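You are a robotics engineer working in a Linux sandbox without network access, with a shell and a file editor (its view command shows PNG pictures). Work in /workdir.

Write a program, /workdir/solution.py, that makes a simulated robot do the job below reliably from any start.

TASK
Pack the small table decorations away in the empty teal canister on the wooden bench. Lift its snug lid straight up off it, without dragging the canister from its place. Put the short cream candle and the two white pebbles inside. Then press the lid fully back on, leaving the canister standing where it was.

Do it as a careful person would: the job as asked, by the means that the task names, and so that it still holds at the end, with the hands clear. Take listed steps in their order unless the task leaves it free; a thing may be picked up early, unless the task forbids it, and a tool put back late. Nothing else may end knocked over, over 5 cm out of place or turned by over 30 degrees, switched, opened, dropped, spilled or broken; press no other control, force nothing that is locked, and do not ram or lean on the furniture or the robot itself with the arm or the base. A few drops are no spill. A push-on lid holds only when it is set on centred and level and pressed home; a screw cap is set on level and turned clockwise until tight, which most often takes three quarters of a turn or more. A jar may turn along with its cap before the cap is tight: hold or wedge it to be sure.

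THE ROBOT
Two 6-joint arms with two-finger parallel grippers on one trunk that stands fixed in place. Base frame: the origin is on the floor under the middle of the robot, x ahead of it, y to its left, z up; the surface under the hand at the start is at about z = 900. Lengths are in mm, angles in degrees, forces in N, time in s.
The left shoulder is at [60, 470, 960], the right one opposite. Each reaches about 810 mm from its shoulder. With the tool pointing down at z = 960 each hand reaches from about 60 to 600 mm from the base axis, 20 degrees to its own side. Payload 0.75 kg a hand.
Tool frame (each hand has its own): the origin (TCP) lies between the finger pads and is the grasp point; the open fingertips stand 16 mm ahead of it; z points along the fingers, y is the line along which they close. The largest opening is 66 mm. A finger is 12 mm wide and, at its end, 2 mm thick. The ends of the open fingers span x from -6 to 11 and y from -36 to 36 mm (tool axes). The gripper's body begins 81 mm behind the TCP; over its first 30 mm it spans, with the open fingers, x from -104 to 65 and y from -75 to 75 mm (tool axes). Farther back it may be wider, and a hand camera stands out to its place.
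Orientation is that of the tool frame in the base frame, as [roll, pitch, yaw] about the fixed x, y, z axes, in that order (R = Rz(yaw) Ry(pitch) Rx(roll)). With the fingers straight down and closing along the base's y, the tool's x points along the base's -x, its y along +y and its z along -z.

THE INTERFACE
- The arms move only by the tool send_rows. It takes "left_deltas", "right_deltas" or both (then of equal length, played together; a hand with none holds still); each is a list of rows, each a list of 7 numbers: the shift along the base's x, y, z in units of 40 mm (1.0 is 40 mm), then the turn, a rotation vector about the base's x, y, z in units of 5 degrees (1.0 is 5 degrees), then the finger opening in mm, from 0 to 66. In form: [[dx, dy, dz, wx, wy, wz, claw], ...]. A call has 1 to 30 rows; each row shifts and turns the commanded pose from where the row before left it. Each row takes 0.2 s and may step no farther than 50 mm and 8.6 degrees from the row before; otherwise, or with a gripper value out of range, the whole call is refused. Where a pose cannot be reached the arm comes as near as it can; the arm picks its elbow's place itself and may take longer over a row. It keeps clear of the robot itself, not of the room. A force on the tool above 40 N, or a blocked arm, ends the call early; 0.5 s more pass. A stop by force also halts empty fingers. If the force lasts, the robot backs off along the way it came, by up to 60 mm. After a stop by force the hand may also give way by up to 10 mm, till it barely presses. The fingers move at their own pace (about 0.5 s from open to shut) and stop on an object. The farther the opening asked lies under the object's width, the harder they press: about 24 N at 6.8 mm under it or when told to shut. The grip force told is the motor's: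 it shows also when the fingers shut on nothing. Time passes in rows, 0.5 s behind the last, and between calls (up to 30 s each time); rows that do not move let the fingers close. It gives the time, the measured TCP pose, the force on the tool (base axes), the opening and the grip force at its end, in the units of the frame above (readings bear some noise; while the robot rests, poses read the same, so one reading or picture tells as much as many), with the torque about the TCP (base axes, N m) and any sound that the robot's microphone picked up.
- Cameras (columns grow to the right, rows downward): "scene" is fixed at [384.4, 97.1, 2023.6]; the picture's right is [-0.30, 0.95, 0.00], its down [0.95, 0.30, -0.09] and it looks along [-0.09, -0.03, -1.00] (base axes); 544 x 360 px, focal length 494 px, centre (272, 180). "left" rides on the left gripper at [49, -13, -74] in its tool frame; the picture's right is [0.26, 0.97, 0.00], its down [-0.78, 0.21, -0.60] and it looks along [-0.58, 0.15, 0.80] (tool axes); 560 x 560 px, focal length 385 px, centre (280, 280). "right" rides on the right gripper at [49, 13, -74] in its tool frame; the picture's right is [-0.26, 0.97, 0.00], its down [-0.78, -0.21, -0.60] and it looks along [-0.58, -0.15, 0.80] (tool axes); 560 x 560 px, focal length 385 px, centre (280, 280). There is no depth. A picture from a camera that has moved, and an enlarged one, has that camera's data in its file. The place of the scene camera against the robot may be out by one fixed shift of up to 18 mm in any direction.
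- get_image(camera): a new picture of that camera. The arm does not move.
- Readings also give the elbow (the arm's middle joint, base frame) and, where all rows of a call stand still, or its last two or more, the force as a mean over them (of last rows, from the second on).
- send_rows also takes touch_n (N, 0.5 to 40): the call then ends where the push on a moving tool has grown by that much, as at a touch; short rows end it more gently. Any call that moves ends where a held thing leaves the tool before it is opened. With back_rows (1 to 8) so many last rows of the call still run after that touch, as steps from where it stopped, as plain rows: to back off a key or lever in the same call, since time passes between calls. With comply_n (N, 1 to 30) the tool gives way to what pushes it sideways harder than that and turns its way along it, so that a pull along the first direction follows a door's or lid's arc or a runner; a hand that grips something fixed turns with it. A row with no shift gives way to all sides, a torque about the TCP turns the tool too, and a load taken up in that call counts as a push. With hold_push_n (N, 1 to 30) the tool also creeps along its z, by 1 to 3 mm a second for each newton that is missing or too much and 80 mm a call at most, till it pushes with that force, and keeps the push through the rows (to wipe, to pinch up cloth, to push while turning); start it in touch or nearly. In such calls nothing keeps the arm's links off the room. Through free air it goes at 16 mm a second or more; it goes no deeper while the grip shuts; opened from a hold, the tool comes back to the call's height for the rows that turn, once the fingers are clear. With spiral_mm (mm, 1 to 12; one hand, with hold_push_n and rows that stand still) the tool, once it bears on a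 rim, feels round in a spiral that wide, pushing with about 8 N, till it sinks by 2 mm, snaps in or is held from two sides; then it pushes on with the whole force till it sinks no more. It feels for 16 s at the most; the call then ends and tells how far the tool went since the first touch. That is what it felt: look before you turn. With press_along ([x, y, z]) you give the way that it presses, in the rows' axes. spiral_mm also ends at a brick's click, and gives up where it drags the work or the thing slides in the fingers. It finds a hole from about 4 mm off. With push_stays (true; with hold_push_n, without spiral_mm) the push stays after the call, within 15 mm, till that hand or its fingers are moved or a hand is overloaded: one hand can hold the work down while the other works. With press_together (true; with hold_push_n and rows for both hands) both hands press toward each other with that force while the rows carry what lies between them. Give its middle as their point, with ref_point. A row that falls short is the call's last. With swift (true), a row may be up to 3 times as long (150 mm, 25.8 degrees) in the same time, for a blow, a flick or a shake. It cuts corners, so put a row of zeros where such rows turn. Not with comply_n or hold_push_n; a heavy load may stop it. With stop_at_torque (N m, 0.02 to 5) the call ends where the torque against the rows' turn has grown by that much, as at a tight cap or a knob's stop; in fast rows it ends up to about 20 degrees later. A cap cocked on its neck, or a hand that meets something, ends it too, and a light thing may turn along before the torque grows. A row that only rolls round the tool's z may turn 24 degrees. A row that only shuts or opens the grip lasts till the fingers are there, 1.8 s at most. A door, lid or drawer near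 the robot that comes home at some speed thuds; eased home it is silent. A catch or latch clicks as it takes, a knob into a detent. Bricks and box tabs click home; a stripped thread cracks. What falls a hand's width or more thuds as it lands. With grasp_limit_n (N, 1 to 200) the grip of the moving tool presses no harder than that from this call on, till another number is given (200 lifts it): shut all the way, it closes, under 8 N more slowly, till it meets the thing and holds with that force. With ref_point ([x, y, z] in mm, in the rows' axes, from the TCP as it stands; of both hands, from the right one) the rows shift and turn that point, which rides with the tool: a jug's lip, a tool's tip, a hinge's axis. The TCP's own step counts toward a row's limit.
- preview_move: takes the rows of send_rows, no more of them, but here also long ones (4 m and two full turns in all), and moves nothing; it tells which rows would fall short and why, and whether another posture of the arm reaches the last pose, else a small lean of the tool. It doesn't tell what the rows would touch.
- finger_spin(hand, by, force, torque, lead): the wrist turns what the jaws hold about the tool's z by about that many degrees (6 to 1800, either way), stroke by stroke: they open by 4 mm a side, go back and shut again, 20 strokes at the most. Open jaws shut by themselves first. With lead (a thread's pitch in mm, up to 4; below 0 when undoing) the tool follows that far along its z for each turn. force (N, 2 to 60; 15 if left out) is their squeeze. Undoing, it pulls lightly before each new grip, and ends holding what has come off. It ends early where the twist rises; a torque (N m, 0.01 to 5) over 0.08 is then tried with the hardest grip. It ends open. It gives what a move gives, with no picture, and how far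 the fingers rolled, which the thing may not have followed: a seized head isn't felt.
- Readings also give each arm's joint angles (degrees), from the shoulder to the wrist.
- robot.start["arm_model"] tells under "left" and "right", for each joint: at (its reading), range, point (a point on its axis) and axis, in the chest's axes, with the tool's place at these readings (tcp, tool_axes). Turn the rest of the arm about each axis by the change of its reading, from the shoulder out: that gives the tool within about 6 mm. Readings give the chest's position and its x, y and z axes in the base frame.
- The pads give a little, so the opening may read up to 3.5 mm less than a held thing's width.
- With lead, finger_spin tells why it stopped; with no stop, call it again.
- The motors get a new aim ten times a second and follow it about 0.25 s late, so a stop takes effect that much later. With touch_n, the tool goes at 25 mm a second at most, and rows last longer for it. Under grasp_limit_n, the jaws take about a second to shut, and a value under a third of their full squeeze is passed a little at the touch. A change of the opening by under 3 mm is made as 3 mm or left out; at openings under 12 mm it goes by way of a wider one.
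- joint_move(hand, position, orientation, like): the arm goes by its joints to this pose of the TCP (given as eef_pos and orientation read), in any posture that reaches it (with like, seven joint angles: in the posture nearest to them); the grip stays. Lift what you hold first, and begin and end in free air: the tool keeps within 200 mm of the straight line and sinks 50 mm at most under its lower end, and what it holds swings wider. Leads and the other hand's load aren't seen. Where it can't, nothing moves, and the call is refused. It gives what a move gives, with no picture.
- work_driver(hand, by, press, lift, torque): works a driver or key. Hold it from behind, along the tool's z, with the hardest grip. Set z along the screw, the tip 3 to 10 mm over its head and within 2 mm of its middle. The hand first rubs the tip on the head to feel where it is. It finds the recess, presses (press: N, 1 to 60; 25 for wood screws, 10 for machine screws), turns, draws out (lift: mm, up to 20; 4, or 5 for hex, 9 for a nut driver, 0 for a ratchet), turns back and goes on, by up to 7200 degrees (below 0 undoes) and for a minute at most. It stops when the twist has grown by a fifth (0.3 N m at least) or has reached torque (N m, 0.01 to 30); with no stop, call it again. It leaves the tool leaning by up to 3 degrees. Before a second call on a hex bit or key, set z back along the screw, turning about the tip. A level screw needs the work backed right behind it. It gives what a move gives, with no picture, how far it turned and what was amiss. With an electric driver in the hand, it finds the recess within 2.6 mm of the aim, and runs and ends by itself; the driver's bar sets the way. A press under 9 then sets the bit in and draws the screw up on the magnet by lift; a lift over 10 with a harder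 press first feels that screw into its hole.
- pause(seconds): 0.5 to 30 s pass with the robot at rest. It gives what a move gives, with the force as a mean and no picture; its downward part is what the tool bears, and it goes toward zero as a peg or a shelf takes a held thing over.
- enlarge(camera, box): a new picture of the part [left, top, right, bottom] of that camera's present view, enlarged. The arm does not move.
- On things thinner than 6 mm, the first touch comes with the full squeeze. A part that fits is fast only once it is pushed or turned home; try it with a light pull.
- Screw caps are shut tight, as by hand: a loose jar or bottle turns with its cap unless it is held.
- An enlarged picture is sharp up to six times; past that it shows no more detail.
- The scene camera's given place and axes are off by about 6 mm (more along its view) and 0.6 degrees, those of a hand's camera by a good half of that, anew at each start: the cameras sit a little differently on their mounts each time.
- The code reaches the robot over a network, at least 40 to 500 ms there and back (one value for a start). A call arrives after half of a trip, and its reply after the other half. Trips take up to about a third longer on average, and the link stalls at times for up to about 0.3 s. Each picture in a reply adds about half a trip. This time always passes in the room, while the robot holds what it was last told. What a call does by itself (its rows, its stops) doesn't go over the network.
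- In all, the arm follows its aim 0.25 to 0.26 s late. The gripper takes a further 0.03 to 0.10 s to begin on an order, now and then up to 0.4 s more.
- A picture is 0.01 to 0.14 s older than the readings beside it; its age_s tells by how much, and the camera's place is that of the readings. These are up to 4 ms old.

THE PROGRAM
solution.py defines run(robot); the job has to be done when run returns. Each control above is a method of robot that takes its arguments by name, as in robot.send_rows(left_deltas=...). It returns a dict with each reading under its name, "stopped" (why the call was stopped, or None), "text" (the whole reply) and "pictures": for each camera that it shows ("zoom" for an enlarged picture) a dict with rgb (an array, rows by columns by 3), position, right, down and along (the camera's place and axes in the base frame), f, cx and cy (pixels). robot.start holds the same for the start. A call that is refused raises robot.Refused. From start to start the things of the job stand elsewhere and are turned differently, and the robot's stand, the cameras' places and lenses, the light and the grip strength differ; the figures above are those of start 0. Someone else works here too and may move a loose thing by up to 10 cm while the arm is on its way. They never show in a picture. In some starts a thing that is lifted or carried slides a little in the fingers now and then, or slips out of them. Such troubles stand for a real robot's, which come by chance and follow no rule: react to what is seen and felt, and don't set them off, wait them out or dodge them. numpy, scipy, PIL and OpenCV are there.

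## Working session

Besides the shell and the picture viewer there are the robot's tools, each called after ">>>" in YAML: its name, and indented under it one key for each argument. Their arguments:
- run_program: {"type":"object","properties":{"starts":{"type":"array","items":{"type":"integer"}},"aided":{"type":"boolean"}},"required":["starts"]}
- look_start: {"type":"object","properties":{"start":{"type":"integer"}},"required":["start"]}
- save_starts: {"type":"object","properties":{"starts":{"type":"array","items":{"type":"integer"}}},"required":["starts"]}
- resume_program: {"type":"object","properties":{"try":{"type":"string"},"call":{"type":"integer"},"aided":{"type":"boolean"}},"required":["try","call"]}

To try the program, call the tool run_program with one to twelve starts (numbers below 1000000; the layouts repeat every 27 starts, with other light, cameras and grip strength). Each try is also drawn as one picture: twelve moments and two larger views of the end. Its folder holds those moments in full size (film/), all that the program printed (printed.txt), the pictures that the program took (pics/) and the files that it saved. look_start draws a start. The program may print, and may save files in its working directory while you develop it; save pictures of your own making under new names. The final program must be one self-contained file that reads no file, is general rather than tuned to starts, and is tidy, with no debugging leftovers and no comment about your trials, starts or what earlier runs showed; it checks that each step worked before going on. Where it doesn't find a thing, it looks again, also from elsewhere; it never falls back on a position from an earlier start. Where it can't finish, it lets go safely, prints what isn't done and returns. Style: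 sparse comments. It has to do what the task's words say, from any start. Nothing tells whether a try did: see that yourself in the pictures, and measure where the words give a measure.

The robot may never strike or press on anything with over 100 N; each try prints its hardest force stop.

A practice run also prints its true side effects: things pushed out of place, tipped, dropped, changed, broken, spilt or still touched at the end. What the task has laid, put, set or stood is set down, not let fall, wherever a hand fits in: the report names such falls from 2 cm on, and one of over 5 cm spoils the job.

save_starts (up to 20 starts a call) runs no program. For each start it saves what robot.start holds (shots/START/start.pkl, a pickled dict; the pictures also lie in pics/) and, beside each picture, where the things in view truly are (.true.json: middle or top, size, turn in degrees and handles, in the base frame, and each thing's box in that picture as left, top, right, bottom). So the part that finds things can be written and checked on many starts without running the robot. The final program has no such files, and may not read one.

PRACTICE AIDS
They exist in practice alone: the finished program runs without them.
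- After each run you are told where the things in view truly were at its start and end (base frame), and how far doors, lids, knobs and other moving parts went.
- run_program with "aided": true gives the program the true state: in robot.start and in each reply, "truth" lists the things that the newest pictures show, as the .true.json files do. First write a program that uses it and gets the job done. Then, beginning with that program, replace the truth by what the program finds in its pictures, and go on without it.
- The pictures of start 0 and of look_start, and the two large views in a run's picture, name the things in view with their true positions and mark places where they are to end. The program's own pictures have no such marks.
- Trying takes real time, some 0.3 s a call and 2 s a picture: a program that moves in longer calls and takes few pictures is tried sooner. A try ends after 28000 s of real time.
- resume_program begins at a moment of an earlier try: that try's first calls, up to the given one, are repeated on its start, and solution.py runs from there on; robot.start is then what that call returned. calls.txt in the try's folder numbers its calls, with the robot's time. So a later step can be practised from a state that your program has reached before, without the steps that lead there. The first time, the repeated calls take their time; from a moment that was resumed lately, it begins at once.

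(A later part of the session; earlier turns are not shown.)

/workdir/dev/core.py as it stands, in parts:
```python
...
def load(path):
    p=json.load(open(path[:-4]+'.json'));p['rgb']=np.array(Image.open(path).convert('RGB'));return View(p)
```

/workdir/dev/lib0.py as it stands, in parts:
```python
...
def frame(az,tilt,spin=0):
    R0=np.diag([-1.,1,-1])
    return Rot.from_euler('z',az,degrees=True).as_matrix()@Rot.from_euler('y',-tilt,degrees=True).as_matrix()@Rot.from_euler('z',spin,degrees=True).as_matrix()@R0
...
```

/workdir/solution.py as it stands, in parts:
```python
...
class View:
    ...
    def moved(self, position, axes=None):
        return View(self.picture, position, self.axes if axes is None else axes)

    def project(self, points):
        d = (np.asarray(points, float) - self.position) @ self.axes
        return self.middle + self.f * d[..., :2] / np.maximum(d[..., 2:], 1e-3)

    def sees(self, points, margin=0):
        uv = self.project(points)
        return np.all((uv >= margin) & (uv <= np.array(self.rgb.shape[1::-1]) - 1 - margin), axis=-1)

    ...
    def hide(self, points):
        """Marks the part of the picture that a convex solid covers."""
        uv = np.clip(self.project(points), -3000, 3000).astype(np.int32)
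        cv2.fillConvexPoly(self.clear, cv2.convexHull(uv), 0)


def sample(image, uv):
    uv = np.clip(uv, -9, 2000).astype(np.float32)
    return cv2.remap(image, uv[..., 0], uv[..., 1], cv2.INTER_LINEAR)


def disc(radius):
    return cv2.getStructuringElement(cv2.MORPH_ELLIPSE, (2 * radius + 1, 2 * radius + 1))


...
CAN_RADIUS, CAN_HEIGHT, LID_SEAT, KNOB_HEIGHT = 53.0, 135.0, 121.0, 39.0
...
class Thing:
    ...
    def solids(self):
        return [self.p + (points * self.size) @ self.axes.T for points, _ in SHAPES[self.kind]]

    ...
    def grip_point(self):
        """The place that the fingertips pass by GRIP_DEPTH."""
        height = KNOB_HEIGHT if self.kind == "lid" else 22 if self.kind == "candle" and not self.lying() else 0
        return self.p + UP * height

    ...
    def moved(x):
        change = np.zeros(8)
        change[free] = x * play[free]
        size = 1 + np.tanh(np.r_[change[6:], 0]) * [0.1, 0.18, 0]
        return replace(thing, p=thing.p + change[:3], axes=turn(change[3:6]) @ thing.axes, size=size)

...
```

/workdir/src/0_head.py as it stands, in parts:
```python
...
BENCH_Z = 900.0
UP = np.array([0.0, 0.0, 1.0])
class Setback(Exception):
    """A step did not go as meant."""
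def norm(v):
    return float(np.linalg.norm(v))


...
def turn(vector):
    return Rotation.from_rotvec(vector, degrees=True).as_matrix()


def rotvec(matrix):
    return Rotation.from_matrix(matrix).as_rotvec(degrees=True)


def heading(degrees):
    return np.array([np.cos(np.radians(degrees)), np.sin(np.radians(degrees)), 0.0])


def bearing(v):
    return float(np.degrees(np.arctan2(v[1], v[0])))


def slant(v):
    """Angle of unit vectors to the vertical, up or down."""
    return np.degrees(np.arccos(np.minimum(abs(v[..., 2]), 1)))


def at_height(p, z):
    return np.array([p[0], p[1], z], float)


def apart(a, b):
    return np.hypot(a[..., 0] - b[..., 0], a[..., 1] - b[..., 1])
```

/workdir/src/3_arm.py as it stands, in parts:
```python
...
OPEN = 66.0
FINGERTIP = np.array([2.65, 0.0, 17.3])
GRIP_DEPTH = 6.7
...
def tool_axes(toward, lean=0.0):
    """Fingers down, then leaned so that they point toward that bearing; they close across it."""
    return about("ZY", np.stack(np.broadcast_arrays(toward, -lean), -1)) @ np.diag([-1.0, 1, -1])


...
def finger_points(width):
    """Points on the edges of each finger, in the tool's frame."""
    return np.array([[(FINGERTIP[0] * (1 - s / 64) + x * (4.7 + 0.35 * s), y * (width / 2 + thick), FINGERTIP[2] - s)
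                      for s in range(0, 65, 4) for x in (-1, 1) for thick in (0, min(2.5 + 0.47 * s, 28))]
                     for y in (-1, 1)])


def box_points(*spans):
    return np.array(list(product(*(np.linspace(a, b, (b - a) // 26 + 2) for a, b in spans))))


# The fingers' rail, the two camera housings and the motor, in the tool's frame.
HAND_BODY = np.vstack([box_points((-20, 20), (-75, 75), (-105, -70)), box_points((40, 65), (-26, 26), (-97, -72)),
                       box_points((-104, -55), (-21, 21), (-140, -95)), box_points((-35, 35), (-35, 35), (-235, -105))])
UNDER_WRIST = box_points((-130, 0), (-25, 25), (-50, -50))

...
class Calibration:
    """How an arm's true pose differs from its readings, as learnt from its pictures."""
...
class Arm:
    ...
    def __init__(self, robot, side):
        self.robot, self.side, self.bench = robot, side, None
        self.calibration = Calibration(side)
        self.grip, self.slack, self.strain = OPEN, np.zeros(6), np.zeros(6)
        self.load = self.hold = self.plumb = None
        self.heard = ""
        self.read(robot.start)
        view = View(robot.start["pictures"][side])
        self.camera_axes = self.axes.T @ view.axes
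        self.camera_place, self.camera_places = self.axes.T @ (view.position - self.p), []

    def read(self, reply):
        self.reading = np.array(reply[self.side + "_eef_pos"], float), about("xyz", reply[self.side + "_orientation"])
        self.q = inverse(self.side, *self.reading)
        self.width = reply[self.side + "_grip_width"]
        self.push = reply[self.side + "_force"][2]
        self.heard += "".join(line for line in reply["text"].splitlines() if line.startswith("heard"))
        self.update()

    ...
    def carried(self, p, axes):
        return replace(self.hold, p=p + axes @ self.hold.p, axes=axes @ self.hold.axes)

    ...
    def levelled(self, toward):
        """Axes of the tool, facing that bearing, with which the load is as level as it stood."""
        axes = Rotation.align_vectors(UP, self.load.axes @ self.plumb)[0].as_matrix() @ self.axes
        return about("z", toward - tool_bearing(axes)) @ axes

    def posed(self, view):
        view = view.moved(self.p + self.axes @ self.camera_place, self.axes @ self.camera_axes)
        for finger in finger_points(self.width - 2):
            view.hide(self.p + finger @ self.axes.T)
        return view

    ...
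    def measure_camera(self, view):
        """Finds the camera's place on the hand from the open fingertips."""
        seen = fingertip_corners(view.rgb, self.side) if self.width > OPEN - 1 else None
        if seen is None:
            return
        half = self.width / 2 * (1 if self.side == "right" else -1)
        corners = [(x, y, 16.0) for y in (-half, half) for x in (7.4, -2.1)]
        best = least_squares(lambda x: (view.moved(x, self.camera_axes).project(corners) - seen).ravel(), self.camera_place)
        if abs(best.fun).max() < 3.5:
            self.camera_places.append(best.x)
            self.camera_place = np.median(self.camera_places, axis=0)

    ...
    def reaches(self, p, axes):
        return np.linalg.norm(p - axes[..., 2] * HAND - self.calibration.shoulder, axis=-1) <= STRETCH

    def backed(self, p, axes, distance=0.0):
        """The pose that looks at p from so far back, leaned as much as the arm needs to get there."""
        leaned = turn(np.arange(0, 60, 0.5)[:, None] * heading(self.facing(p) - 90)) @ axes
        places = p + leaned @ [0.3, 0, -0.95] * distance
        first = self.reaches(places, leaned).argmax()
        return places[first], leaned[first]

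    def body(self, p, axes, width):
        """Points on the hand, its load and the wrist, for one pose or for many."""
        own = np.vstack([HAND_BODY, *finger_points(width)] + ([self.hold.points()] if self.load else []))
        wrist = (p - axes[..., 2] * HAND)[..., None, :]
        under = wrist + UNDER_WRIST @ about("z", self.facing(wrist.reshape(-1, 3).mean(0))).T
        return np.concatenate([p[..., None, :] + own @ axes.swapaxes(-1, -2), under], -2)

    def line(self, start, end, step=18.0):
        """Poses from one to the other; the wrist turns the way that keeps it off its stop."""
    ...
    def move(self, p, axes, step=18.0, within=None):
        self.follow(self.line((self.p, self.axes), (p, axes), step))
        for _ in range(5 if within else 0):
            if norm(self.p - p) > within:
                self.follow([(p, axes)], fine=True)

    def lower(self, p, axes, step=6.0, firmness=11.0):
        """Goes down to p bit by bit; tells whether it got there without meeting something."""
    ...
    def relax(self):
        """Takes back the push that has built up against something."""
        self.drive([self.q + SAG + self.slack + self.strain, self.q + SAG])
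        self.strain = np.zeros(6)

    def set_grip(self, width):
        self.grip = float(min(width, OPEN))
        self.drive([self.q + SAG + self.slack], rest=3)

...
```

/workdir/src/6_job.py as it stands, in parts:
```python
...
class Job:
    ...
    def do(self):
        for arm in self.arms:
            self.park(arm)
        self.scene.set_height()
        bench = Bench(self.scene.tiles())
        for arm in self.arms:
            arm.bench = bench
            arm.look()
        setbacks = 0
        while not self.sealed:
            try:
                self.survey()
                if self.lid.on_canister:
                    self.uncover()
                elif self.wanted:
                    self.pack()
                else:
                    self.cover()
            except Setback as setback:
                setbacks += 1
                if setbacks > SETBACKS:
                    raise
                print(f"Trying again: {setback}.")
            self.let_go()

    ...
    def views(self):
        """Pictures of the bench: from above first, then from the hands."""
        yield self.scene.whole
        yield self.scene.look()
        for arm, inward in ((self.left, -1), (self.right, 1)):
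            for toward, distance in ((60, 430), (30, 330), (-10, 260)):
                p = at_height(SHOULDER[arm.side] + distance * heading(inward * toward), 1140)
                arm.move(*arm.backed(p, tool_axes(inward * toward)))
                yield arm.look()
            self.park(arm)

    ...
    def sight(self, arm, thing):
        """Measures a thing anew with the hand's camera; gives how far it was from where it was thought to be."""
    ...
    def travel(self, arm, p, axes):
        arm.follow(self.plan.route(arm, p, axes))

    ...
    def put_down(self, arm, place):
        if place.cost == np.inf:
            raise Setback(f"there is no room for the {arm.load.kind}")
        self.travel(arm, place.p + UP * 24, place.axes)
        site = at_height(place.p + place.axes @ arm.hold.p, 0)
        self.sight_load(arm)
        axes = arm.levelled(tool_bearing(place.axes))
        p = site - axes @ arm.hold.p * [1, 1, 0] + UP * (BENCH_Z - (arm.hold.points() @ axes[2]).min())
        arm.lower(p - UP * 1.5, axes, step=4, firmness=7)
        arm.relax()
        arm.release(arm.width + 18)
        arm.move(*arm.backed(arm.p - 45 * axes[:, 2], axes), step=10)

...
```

View /workdir/dev/v.png

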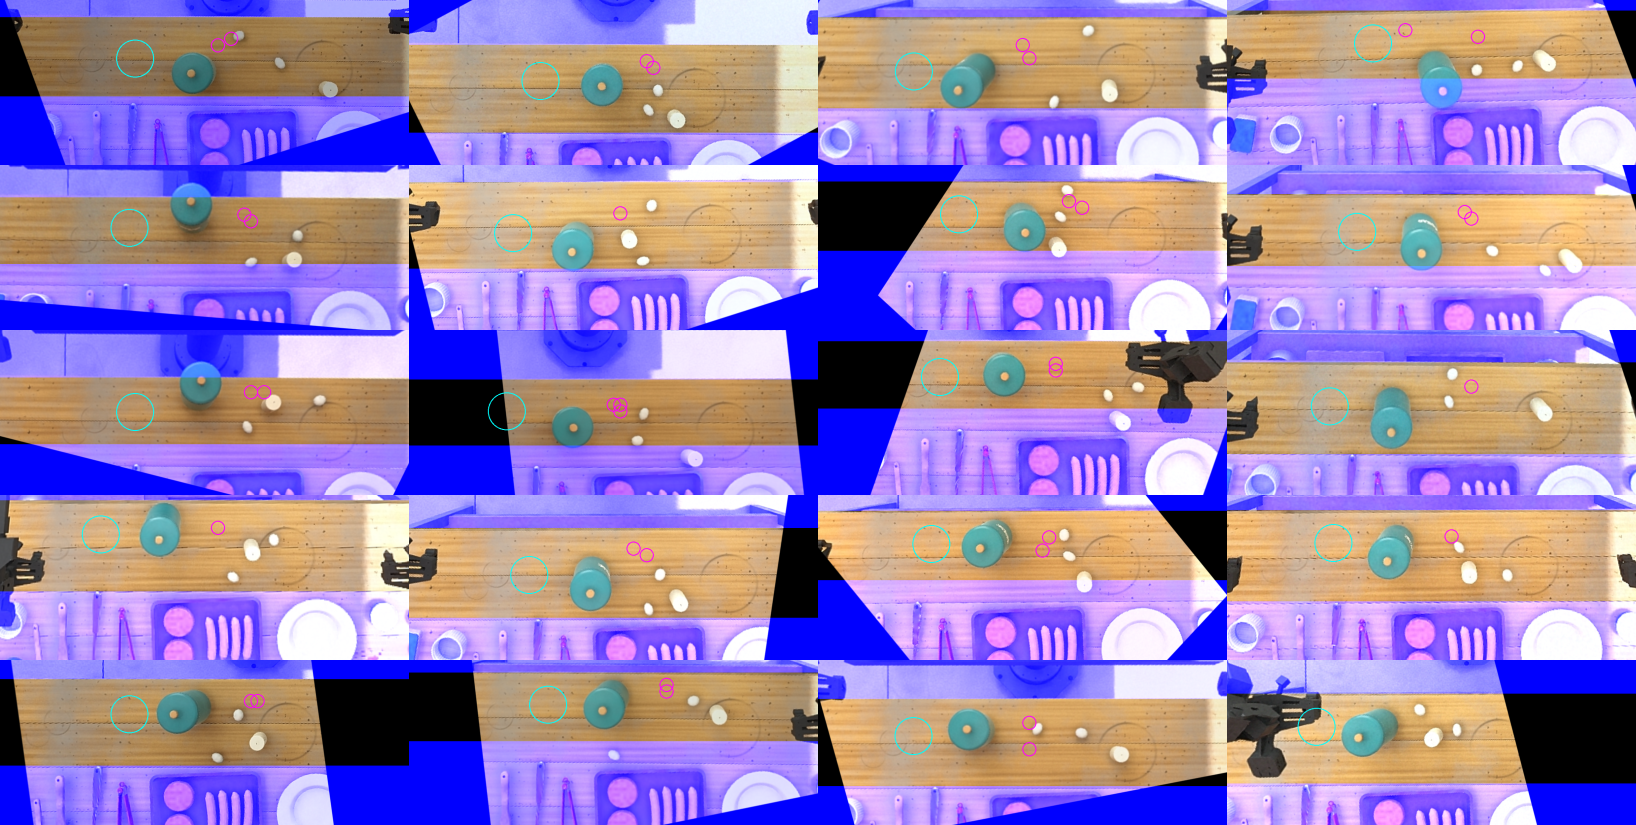

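```bash
cd /workdir; cat > src/5_plan.py <<'E'


CLUTTER_HEIGHT = 45.0


@dataclass
class Choice:
    cost: float
    p: np.ndarray
    axes: np.ndarray


def cheapest(costs, places, axes, surcharge, batch=16):
    """The pose of least cost; the surcharge on poses is worked out only as long as they can still win."""
    best, order = Choice(np.inf, places[0], axes[0]), np.argsort(costs)
    for some in np.split(order, range(batch, len(order), batch)):
        if costs[some[0]] >= best.cost:
            break
        for cost, k in zip(costs[some] + surcharge(places[some], axes[some]), some):
            if cost < best.cost:
                best = Choice(cost, places[k], axes[k])
    return best


def grid(*values):
    return np.array(list(product(*values)), float).T


def shortfall(gap, wanted):
    return np.maximum(wanted - gap, 0) ** 2


def gap_to(points, thing, hollow=False):
    """The least distance from each set of points to an upright cylinder round the thing, or to its wall."""
    own = thing.points()
    side = apart(points, thing.p) - apart(own, thing.p).max()
    if hollow:
        side = abs(side + 1) - 1
    over = points[..., 2] - own[:, 2].max()
    return np.where((side > 0) & (over > 0), np.hypot(side, over), np.maximum(side, over)).min(-1)


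def clear_strip(view, things):
    """The x of the bench's front edge and of the clutter at its back, either side of the things."""
    view = view.moved(view.position)
    for thing in things:
        view.hide(thing.points())
    x, y = np.mgrid[200:700:2, -300:300:4]
    uv = view.project(np.stack([x, y, np.full(x.shape, BENCH_Z)], -1))
    seen = cv2.erode(sample(view.clear, uv), disc(2)) > 0
    red, green, _ = np.moveaxis(np.log(cv2.medianBlur(sample(view.rgb, uv), 5) + 5.0), -1, 0)
    middle = np.median([thing.p[0] for thing in things])
    light, hue = (level - np.median(level[seen & (abs(x - middle) < 30)]) for level in (red, green - red))
    wood = seen & (light > -0.22) & (hue > -0.08) & (hue < 0.1)
    rows = x[median_filter(wood.sum(1) / (seen.sum(1) + 5), 15) < 0.6, 0]
    return rows[rows < middle].max(initial=200), rows[rows > middle].min(initial=700) - 20


class Planner:
    """Chooses grasps, places and ways that keep the hands clear of the things and of the clutter."""

    def __init__(self, view, things):
        self.overhead, self.things = view, things
        self.front, self.back = clear_strip(view, things)

    def gap(self, points, ignored):
        return np.min([gap_to(points, thing) for thing in self.things if thing is not ignored], axis=0)

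    def clutter_gap(self, points):
        return np.maximum(self.back - points[..., 0], points[..., 2] - BENCH_Z - CLUTTER_HEIGHT).min(-1)

    def crowding(self, arm, p, axes, width, ignored):
        """The cost of what is near the hand in these poses and on its way to them."""
        points = arm.body(p, axes, width)
        points = np.concatenate([points - back * axes[:, None, :, 2] for back in (0, 25, 50)], 1)
        gap = self.gap(points, ignored)
        return np.where(gap < 3, np.inf, shortfall(gap, 16) / 15 + np.maximum(5 - self.clutter_gap(points), 0) / 5)

    def grasp(self, arm, thing, lean, least=-15.0, like=None):
        """The best way to take a thing, with the hand leaning by about lean and turned much as in like."""
        swings, leans = grid(range(-90, 91, 10), np.arange(least, 47.5, 5))
        axes = tool_axes(arm.facing(thing.p) + swings, leans)
        p = thing.grip_point() - axes @ (FINGERTIP - UP * GRIP_DEPTH)
        spans = np.ptp(thing.solids()[-1] @ axes[..., 1].T, axis=0)
        costs = (leans - lean) ** 2 / 100 + (swings / 70) ** 2 + (spans - spans.min()) / 2.5
        if like is not None:
            costs += 0.7 * (np.linalg.norm(rotvec(axes @ like.T), axis=1) > 9)
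        costs[~arm.reaches(p + UP * (28 if thing.kind == "lid" else 5), axes) | (spans > OPEN - 10)] = np.inf
        return cheapest(costs, p, axes, lambda p, axes: self.crowding(arm, p, axes, min(spans.min() + 26, OPEN), thing))

    def place(self, arm, near, worth):
        """Where and how to set the load down, within sight from above. worth gives the cost of leaving it so."""
        x, y, swings = grid(range(-200, 201, 20), range(-200, 201, 20), range(-60, 61, 20))
        sites = at_height(near, BENCH_Z) + np.c_[x, y, 0 * x]
        level = arm.carried(np.zeros(3), arm.levelled(0))
        radius = apart(level.points(), level.p).max()
        axes = turn((arm.facing(sites) + swings)[:, None] * UP) @ arm.levelled(0)
        p = arm.standing(sites, axes)
        room = np.minimum(sites[:, 0] - self.front, self.back - sites[:, 0]) - radius
        costs = (swings / 70) ** 2 + shortfall(room, 60) / 600 + np.hypot(x, y) / 200 + 3 * ~self.overhead.sees(sites, 35)
        costs[(room < 12) | (self.gap(sites[:, None], arm.load) < radius + 22) | ~arm.reaches(p + UP * 10, axes)] = np.inf

        def surcharge(p, axes):
            crowding = self.crowding(arm, p, axes, min(arm.width + 18, OPEN), arm.load)
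            return [cost + worth(arm.carried(*pose)) if cost < np.inf else cost for cost, *pose in zip(crowding, p, axes)]

        return cheapest(costs, p, axes, surcharge)

    def way_in(self, arm, canister, candle):
        """The deepest pose in which the fingers can let go: the candle to one side, a pebble away from it."""
        facing = arm.facing(canister.p)
        swings, leans, depths, shifts = grid(range(-90, 91, 15), range(0, 37, 4), range(24, 66, 2), range(-3, 16, 3))
        axes = tool_axes(facing + swings, leans)
        mouth = canister.p + UP * CAN_HEIGHT + np.cross(axes[..., 1], UP) * shifts[:, None]
        p = mouth + axes[..., 2] * (depths - FINGERTIP[2])[:, None]
        middles = p + axes @ arm.hold.p
        costs = (middles[:, 2] - BENCH_Z) / 8 + (swings / 90) ** 2
        if arm.load.kind == "candle":
            costs += slant(axes @ arm.hold.axes @ arm.plumb) ** 2 / 25 - abs((middles - canister.p) @ heading(facing + 90)) / 5
        elif candle:
            costs += shortfall(apart(middles, candle.p), 44) / 80
        costs[~arm.reaches(p, axes)] = np.inf

        def touching(p, axes):
            return np.where(gap_to(arm.body(p, axes, arm.width + 7), canister, hollow=True) > 2, 0, np.inf)

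        return cheapest(costs, p, axes, touching, 200)

    def route(self, arm, p, axes):
        """The lowest way to a pose that keeps clear."""
        def gaps(poses):
            points = arm.body(*map(np.array, zip(*poses)), max(arm.width, arm.grip))
            return np.minimum(self.gap(points, arm.load), self.clutter_gap(points))

        start, end = (arm.p, arm.axes), arm.backed(p, axes)
        wanted, best = min(22, gaps([start, end]).min() - 2), (-np.inf, None)
        for lift in (None, 0, 30, 60, 90, 120, 150, 180):
            over = [] if lift is None else [(at_height(q, max(arm.p[2], p[2]) + lift), a) for q, a in (start, end)]
            stops = [start, *over, end]
            path = [arm.backed(*pose) for a, b in zip(stops, stops[1:]) for pose in arm.line(a, b)]
            best = max(best, (gaps(path).min(), path), key=lambda way: way[0])
            if best[0] >= wanted:
                break
        if best[0] < min(wanted, 3):
            raise Setback("there is no clear way for the hand")
        return best[1]
E
python3 - <<'E'
s=open('/workdir/src/0_head.py').read()
s=s.replace("    return float(np.degrees(np.arctan2(v[1], v[0])))","    return np.degrees(np.arctan2(v[..., 1], v[..., 0]))")
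open('/workdir/src/0_head.py','w').write(s)
s=open('/workdir/src/3_arm.py').read()
s=s.replace('''    def posed(self, view):''','''    def standing(self, site, axes):
        """Where the tool is when, with these axes, its load stands on the bench at site."""
        lowest = (axes[..., 2, :] @ self.hold.points().T).min(-1, keepdims=True)
        return (site - axes @ self.hold.p) * [1, 1, 0] + UP * (BENCH_Z - lowest)

    def posed(self, view):''')
s=s.replace('''# The fingers' rail, the two camera housings and the motor, in the tool's frame.
HAND_BODY = np.vstack([box_points((-20, 20), (-75, 75), (-105, -70)), box_points((40, 65), (-26, 26), (-97, -72)),
                       box_points((-104, -55), (-21, 21), (-140, -95)), box_points((-35, 35), (-35, 35), (-235, -105))])
''','''# The fingers' rail, the two camera housings and the motor of the right hand, in its frame; the left mirrors it.
HAND_BODY = np.vstack([box_points((-20, 20), (-75, 75), (-105, -70)), box_points((40, 65), (-4, 30), (-97, -72)),
                       box_points((-104, -55), (-21, 21), (-140, -95)), box_points((-35, 35), (-35, 35), (-235, -105))])
''')
s=s.replace("own = np.vstack([HAND_BODY, *finger_points(width)]","own = np.vstack([HAND_BODY * [1, self.inward, 1], *finger_points(width)]")
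s=s.replace('''        self.calibration = Calibration(side)
''','''        self.inward = 1 if side == "right" else -1
        self.calibration = Calibration(side)
''').replace('''half = self.width / 2 * (1 if self.side == "right" else -1)''','half = self.inward * self.width / 2')
open('/workdir/src/3_arm.py','w').write(s)
s=open('/workdir/src/6_job.py').read()
s=s.replace('''        site = at_height(place.p + place.axes @ arm.hold.p, 0)
''','''        site = place.p + place.axes @ arm.hold.p
''').replace('''        p = site - axes @ arm.hold.p * [1, 1, 0] + UP * (BENCH_Z - (arm.hold.points() @ axes[2]).min())
        arm.lower(p - UP * 1.5,''','''        arm.lower(arm.standing(site, axes) - UP * 1.5,''')
s=s.replace('''        for arm, inward in ((self.left, -1), (self.right, 1)):
''','''        for arm in self.arms:
''').replace("(inward * toward)","(arm.inward * toward)")
open('/workdir/src/6_job.py','w').write(s)
E
python3 dev/t2.py 0 3 4 6 8 9 10 17 | cut -c1-200
cat > dev/e11.py <<'E'
def run(robot):
    job=Job(robot)
    def pack():
        arm,can=job.right,job.canister
        for lean,swing in ((0,0),(25,60)):
            axes=tool_axes(arm.facing(can.p)+swing,lean);rim=can.p+UP*CAN_HEIGHT
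            arm.set_grip(66);job.travel(arm,*arm.backed(rim+UP*40,axes,30));job.sight(arm,can);job.sight(arm,can);rim=can.p+UP*CAN_HEIGHT
            print('CAN',can.p)
            def pose(s): return rim+axes@[-1.5,0,s-17.3]
            arm.move(pose(0),axes,within=.8)
            for s in range(12,68,4):
                arm.move(pose(s),axes);o=arm.axes.T@(rim-arm.p)
                print('lean',lean,'rim in tool',o,'s %.1f'%(17.3-o[2]),'w',arm.width,'F',arm.push)
                if 17.3-o[2]<s-4:break
            arm.set_grip(5);arm.relax();arm.move(pose(-20),axes,step=6)
        job.sealed=True
    job.pack=pack
    job.do()
E
cat src/*.py dev/dbg.py dev/e11.py > solution.py
```

```text
strip 250 512 262 0 can [417.3 -40.3] m0.96 lid c6.3 sw0 l25 -> [ -20. -190.] c0.6 sw0 l25
   candle [467.2 346.7] direct inf | L c0.0 sw0 l25 -> [337.3  20. ] c1.0 sw0 l25 | R c0.6 sw-50 l30 w43 | in c7.7 sw58 l28 [-8.2 22.3 89.4]
   pebble [308.4  83.2] direct 0.7 | R c0.7 sw30 l15 w28 | in c12.7 sw-58 l24 [25.2 -4.3 98. ] d43
   pebble [390.5 206.5] direct inf | L c1.1 sw70 l25 -> [317.3  60. ] c1.3 sw-40 l25 | R c0.2 sw30 l10 w24 | in c11.1 sw-43 l36 [31.4  2.9 87.1] d44
   8.1s
strip 232 506 274 3 can [411.5  -7.8] m1.00 lid c9.0 sw0 l30 -> [ -20. -190.] c0.6 sw0 l30
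   candle [372.1 307.3] direct inf | L c0.0 sw0 l25 -> [311.5   0. ] c0.8 sw20 l25 | R c0.2 sw-20 l30 w43 | in c8.2 sw44 l28 [-3.2 23.6 89.4]
   pebble [395.8 236.4] direct inf | L c0.0 sw0 l25 -> [291.5  60. ] c1.8 sw0 l25 | R c0.5 sw50 l10 w25 | in c11.9 sw-58 l32 [29.6 -3.8 91.8] d43
   pebble [408.1 114. ] direct inf | L c0.0 sw0 l25 -> [291.5  60. ] c1.8 sw-20 l25 | R c0.5 sw50 l10 w29 | in c13.2 sw-43 l32 [ 32.2   4.4 102. ] d40
   8.6s
strip 298 558 260 4 can [350.3 -57.5] m0.85 lid c1.0 sw0 l10 -> [  60. -190.] c1.8 sw0 l10
   candle [492.5 236.2] direct inf | L c0.0 sw0 l25 -> [370.3 120. ] c1.4 sw0 l25 | R c0.7 sw-10 l35 w43 | in c8.0 sw-73 l36 [23.1 -8.5 95.8]
   pebble [495.1 118.9] direct inf | L c0.1 sw-20 l25 -> [330.3 100. ] c5.8 sw-40 l25 | R c1.4 sw10 l20 w24 | in c11.2 sw29 l32 [ 2.6 28.9 88.4] d43
   pebble [416.2 258.9] direct inf | L c0.2 sw30 l25 -> [330.3 100. ] c5.6 sw-60 l25 | R c1.0 sw0 l20 w28 | in c12.4 sw58 l20 [-8.7 18.7 95.3] d42
   14.2s
strip 250 522 272 6 can [369.2 -22.9] m1.00 lid c4.0 sw0 l20 -> [   0. -190.] c0.0 sw0 l20
   candle [439.3  80.6] direct inf | L c0.1 sw-10 l25 -> [329.2 160. ] c2.6 sw0 l25 | R c1.7 sw-10 l40 w43 | in c8.9 sw-73 l36 [21.3 -7.6 95.9]
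   pebble [274.9 113.3] direct 1.0 | R c1.0 sw-10 l20 w28 | in c12.6 sw58 l20 [-8.8 18.7 95.3] d40
   pebble [354.3  92.5] direct inf | L c1.0 sw-70 l25 -> [309.2  80. ] c5.0 sw60 l25 | R c3.1 sw-60 l25 w25 | in c11.5 sw43 l28 [-4.8 26.4 90.2] d43
   8.2s
strip 342 606 264 8 can [388.3 -40.1] m0.97 lid c4.0 sw0 l20 -> [  60. -190.] c2.0 sw0 l20
   candle [429.2 172.7] direct inf | L c0.0 sw0 l25 -> [388.3 140. ] c6.3 sw0 l25 | R c3.5 sw-0 l40 w43 | in c8.9 sw-73 l36 [21.  -8.6 95.9]
   pebble [414.4 324.2] direct inf | L c0.5 sw-40 l25 -> [388.3 120. ] c15.8 sw60 l25 | R c12.9 sw-40 l45 w29 | in c12.6 sw58 l20 [-7.9 19.  95.3] d40
   pebble [494.5 107.4] direct inf | L c0.7 sw60 l25 -> [388.3 120. ] c15.4 sw60 l25 | R c12.3 sw-30 l40 w25 | in c11.6 sw29 l32 [ 3.8 29.6 91.8] d42
   9.9s
strip 348 612 264 9 can [ 486.2 -153. ] m0.97 lid c2.3 sw0 l15 -> [   0. -190.] c3.0 sw0 l15
   candle [581.9 203.7] direct inf | L c0.0 sw10 l25 -> [466.2   0. ] c0.2 sw0 l25 | R c0.1 sw-20 l25 w43 | in c7.5 sw-73 l24 [ 17.6 -14.   88.8]
   pebble [533.7  49.1] direct 15.3 | L c0.4 sw-20 l25 -> [426.2 -20. ] c0.6 sw-20 l25 | R c0.2 sw30 l10 w28 | in c12.6 sw58 l20 [-2.4 20.5 95.3] d40
   pebble [453.   68.5] direct 7.9 | L c0.1 sw20 l25 -> [426.2 -20. ] c0.9 sw-40 l25 | R c0.2 sw30 l10 w25 | in c11.5 sw43 l28 [ 3.9 26.5 90.2] d43
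   5.8s
strip 232 504 272 10 can [322.  -80.4] m1.00 lid c0.0 sw10 l0 -> [  20. -190.] c0.7 sw0 l0
   candle [467.  263.9] direct inf | L c0.0 sw10 l25 -> [322.  80.] c0.5 sw0 l25 | R c0.1 sw-10 l25 w43 | in c7.5 sw73 l24 [-14.8  17.   88.8]
   pebble [371.1 325.9] direct inf | L c1.2 sw-60 l25 -> [302.  60.] c0.6 sw-20 l25 | R c0.1 sw10 l10 w28 | in c12.6 sw-58 l20 [20.6 -1.4 95.3] d40
   pebble [396.4 235.6] direct inf | L c0.5 sw50 l25 -> [302.  60.] c0.9 sw-40 l25 | R c0.2 sw10 l10 w24 | in c11.0 sw-28 l36 [28.3 13.9 87.1] d43
   8.7s
strip 238 506 268 17 can [315.7 -28.4] m0.99 lid c1.0 sw10 l10 -> [  20. -190.] c1.2 sw0 l10
   candle [356.8 291.5] direct inf | L c0.1 sw-10 l25 -> [335.7 140. ] c1.6 sw0 l25 | R c0.9 sw-10 l35 w43 | in c8.0 sw-73 l36 [23.7 -6.4 95.8]
   pebble [483.7 -17.9] direct 4.5 | R c4.5 sw-10 l20 w26 | in c12.1 sw43 l24 [-6.2 23.4 94.4] d42
   pebble [320.5 220.5] direct inf | L c0.1 sw-20 l25 -> [275.7 120. ] c4.9 sw-20 l25 | R c1.5 sw10 l20 w28 | in c12.4 sw58 l20 [-10.3  17.9  95.3] d42
   11.3s
```

>>> run_program:
  starts: [15]
  aided: true

```text
start 15: the program ran to its end; ended at 125 s after 79 calls; force stops 0; side effects: none; picture: runs/013_start15/film.png
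truly, at the start (base frame, mm): canister middle [338.0, -116.0, 967.0], turned -165.0 degrees; candle middle [417.0, 99.0, 934.0], turned -123.0 degrees; pebble middle [351.0, 71.0, 910.0], turned 40.0 degrees; pebble middle [435.0, 214.0, 911.0], turned -167.0 degrees; lid middle [338.0, -116.0, 1043.0], turned -165.0 degrees; ramekin middle [590.0, -550.0, 923.0], turned -90.0 degrees; dip dish middle [580.0, 570.0, 915.0], turned -90.0 degrees; fifth drink can ring pull middle [595.0, 702.0, 1014.0], turned to -0.0 degrees (shut 0.0, open 100.0); drink can middle [590.0, 700.0, 958.0], turned -70.0 degrees; sponge middle [590.0, -680.0, 916.0]; dinner plate middle [650.0, 370.0, 912.0], turned -90.0 degrees
truly, at the end (base frame, mm): canister middle [338.0, -116.0, 967.0], turned -165.0 degrees; candle middle [417.0, 99.0, 934.0], turned -123.0 degrees; pebble middle [351.0, 71.0, 910.0], turned 40.0 degrees; pebble middle [435.0, 214.0, 911.0], turned -167.0 degrees; lid middle [340.0, -303.0, 922.0], turned 173.0 degrees; dip dish middle [580.0, 570.0, 915.0], turned -90.0 degrees; ramekin middle [590.0, -550.0, 923.0], turned -90.0 degrees; fifth drink can ring pull middle [595.0, 702.0, 1014.0], turned to -0.0 degrees (shut 0.0, open 100.0); drink can middle [590.0, 700.0, 958.0], turned -70.0 degrees; dinner plate middle [650.0, 370.0, 912.0], turned -90.0 degrees; sponge middle [590.0, -680.0, 916.0]
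truly, parts that move: fifth drink can ring pull turns from 0 (shut) to 100 (open) degrees: -0 at the start, -0 to -0 on the way, -0 at the end
yaw38 sz[37.1 25.2] | pebble [438.5 207.4 910.5] m1.00 yaw15 sz[35.5 29.3]
  16.9   sight#1 right lid [ 343.4 -126.7 1022.3] m0.96 d [-2.1  0.3  5.7] reg[-10.7   5.2  -2.1]
  20.4   sight#2 right lid [ 343.1 -126.8 1023.3] m1.00 d [-0.3 -0.   1. ] reg[-0.1  0.2 -1. ]
  31.5    lower to [ 344.8 -124.7 1072.9] off [ 0.  -0.8  0.4] 1097.2/11 1089.0/10 1083.2/11 1078.2/11 1073.3/9
  33.1    >> ['heard: pop']  p [ 345.  -125.8 1073.1] w 19.6
  33.1 set_grip 0 -> 19.6 z1073.1
  35.4 pick right lid w19.6 c0.0 p[ 343.8 -127.5 1102.9] swing0 lean0
  35.4 place c0.5 p[ 347.2 -316.   949.8] swing-0 lean0
  40.3   held#3 lid [ 346.1 -318.1  924.9] m1.00 dhold [-0.1 -0.1  0.6] tilt [-0.3  0.4  0. ]  reg[ 0.3 -0.9 -2.1]
  50.3    lower to [ 346.6 -315.9  948.9] off [-0.1 -0.3  1.6] 971.5/6 966.9/7 963.1/7 958.6/5 954.5/7 950.8/8 950.4/17 950.5/3
  52.9 set_grip 38 -> 37.5 z950.6
  58.3 survey canister [ 340.9 -125.6  910.1] m1.00 | lid [ 350.  -322.   887.1] m1.00 | candle [422.2  91.6 930. ] m1.00 | pebble [354.5  62.3 910.5] m1.00 yaw38 sz[37.  25.1] | pebble [438.5 207.4 910.5] m1.00 yaw15 sz[35.4 29.1]
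  62.8 set_grip 66 -> 65.5 z1162.5
  67.8   sight#4 right canister [ 342.1 -128.2  904.1] m1.00 d [ 1.2 -2.6 -6. ] reg[0.1 0.2 0.3]
  67.8   sight#5 right canister [ 342.1 -128.3  904. ] m1.00 d [-0.  -0.1 -0. ] reg[0.1 0.1 0.2]
CAN [ 342.1 -128.3  904. ]
lean 0 rim in tool [ 1.5 -0.3  5.1] s 12.2 w 65.5 F 6.7
lean 0 rim in tool [1.4 0.4 1.5] s 15.8 w 65.5 F 7.9
lean 0 rim in tool [ 1.6  0.2 -3.4] s 20.7 w 65.5 F 7.5
lean 0 rim in tool [ 1.6 -0.2 -7.6] s 24.9 w 65.5 F 6.9
lean 0 rim in tool [  1.3  -0.5 -12.4] s 29.7 w 65.5 F 0.7
lean 0 rim in tool [  1.7  -0.4 -13.5] s 30.8 w 65.3 F 9.2
lean 0 rim in tool [  1.7  -0.2 -14.4] s 31.7 w 64.4 F 10.5
  85.9 set_grip 5 -> 4.8 z1020.7
  91.7 set_grip 66 -> 65.8 z1073.1
  95.2   sight#6 right canister [ 343.5 -128.3  903.4] m0.70 d [ 1.4 -0.  -0.6] reg[ 0.7  0.7 -0.7]
  95.2   sight#7 right canister [ 343.3 -128.4  903.1] m0.70 d [-0.2 -0.1 -0.3] reg[ 0.1 -0.  -0. ]
CAN [ 343.3 -128.4  903.1]
lean 25 rim in tool [ 2.8 -0.9  7.7] s 9.6 w 65.8 F 7.6
lean 25 rim in tool [ 1.5 -0.2  0.6] s 16.7 w 65.8 F 6.9
lean 25 rim in tool [ 2.  -0.7 -4.6] s 21.9 w 65.8 F 7.7
lean 25 rim in tool [ 1.4 -0.  -7.6] s 24.9 w 65.8 F 7.7
lean 25 rim in tool [ 2.1  0.5 -9.3] s 26.6 w 65.1 F 12.9
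lean 25 rim in tool [  2.9   0.8 -11. ] s 28.3 w 64.2 F 20.0
lean 25 rim in tool [  3.3   1.4 -12.2] s 29.5 w 63.5 F 23.9
 114.7 set_grip 5 -> 4.1 z1012.5
```

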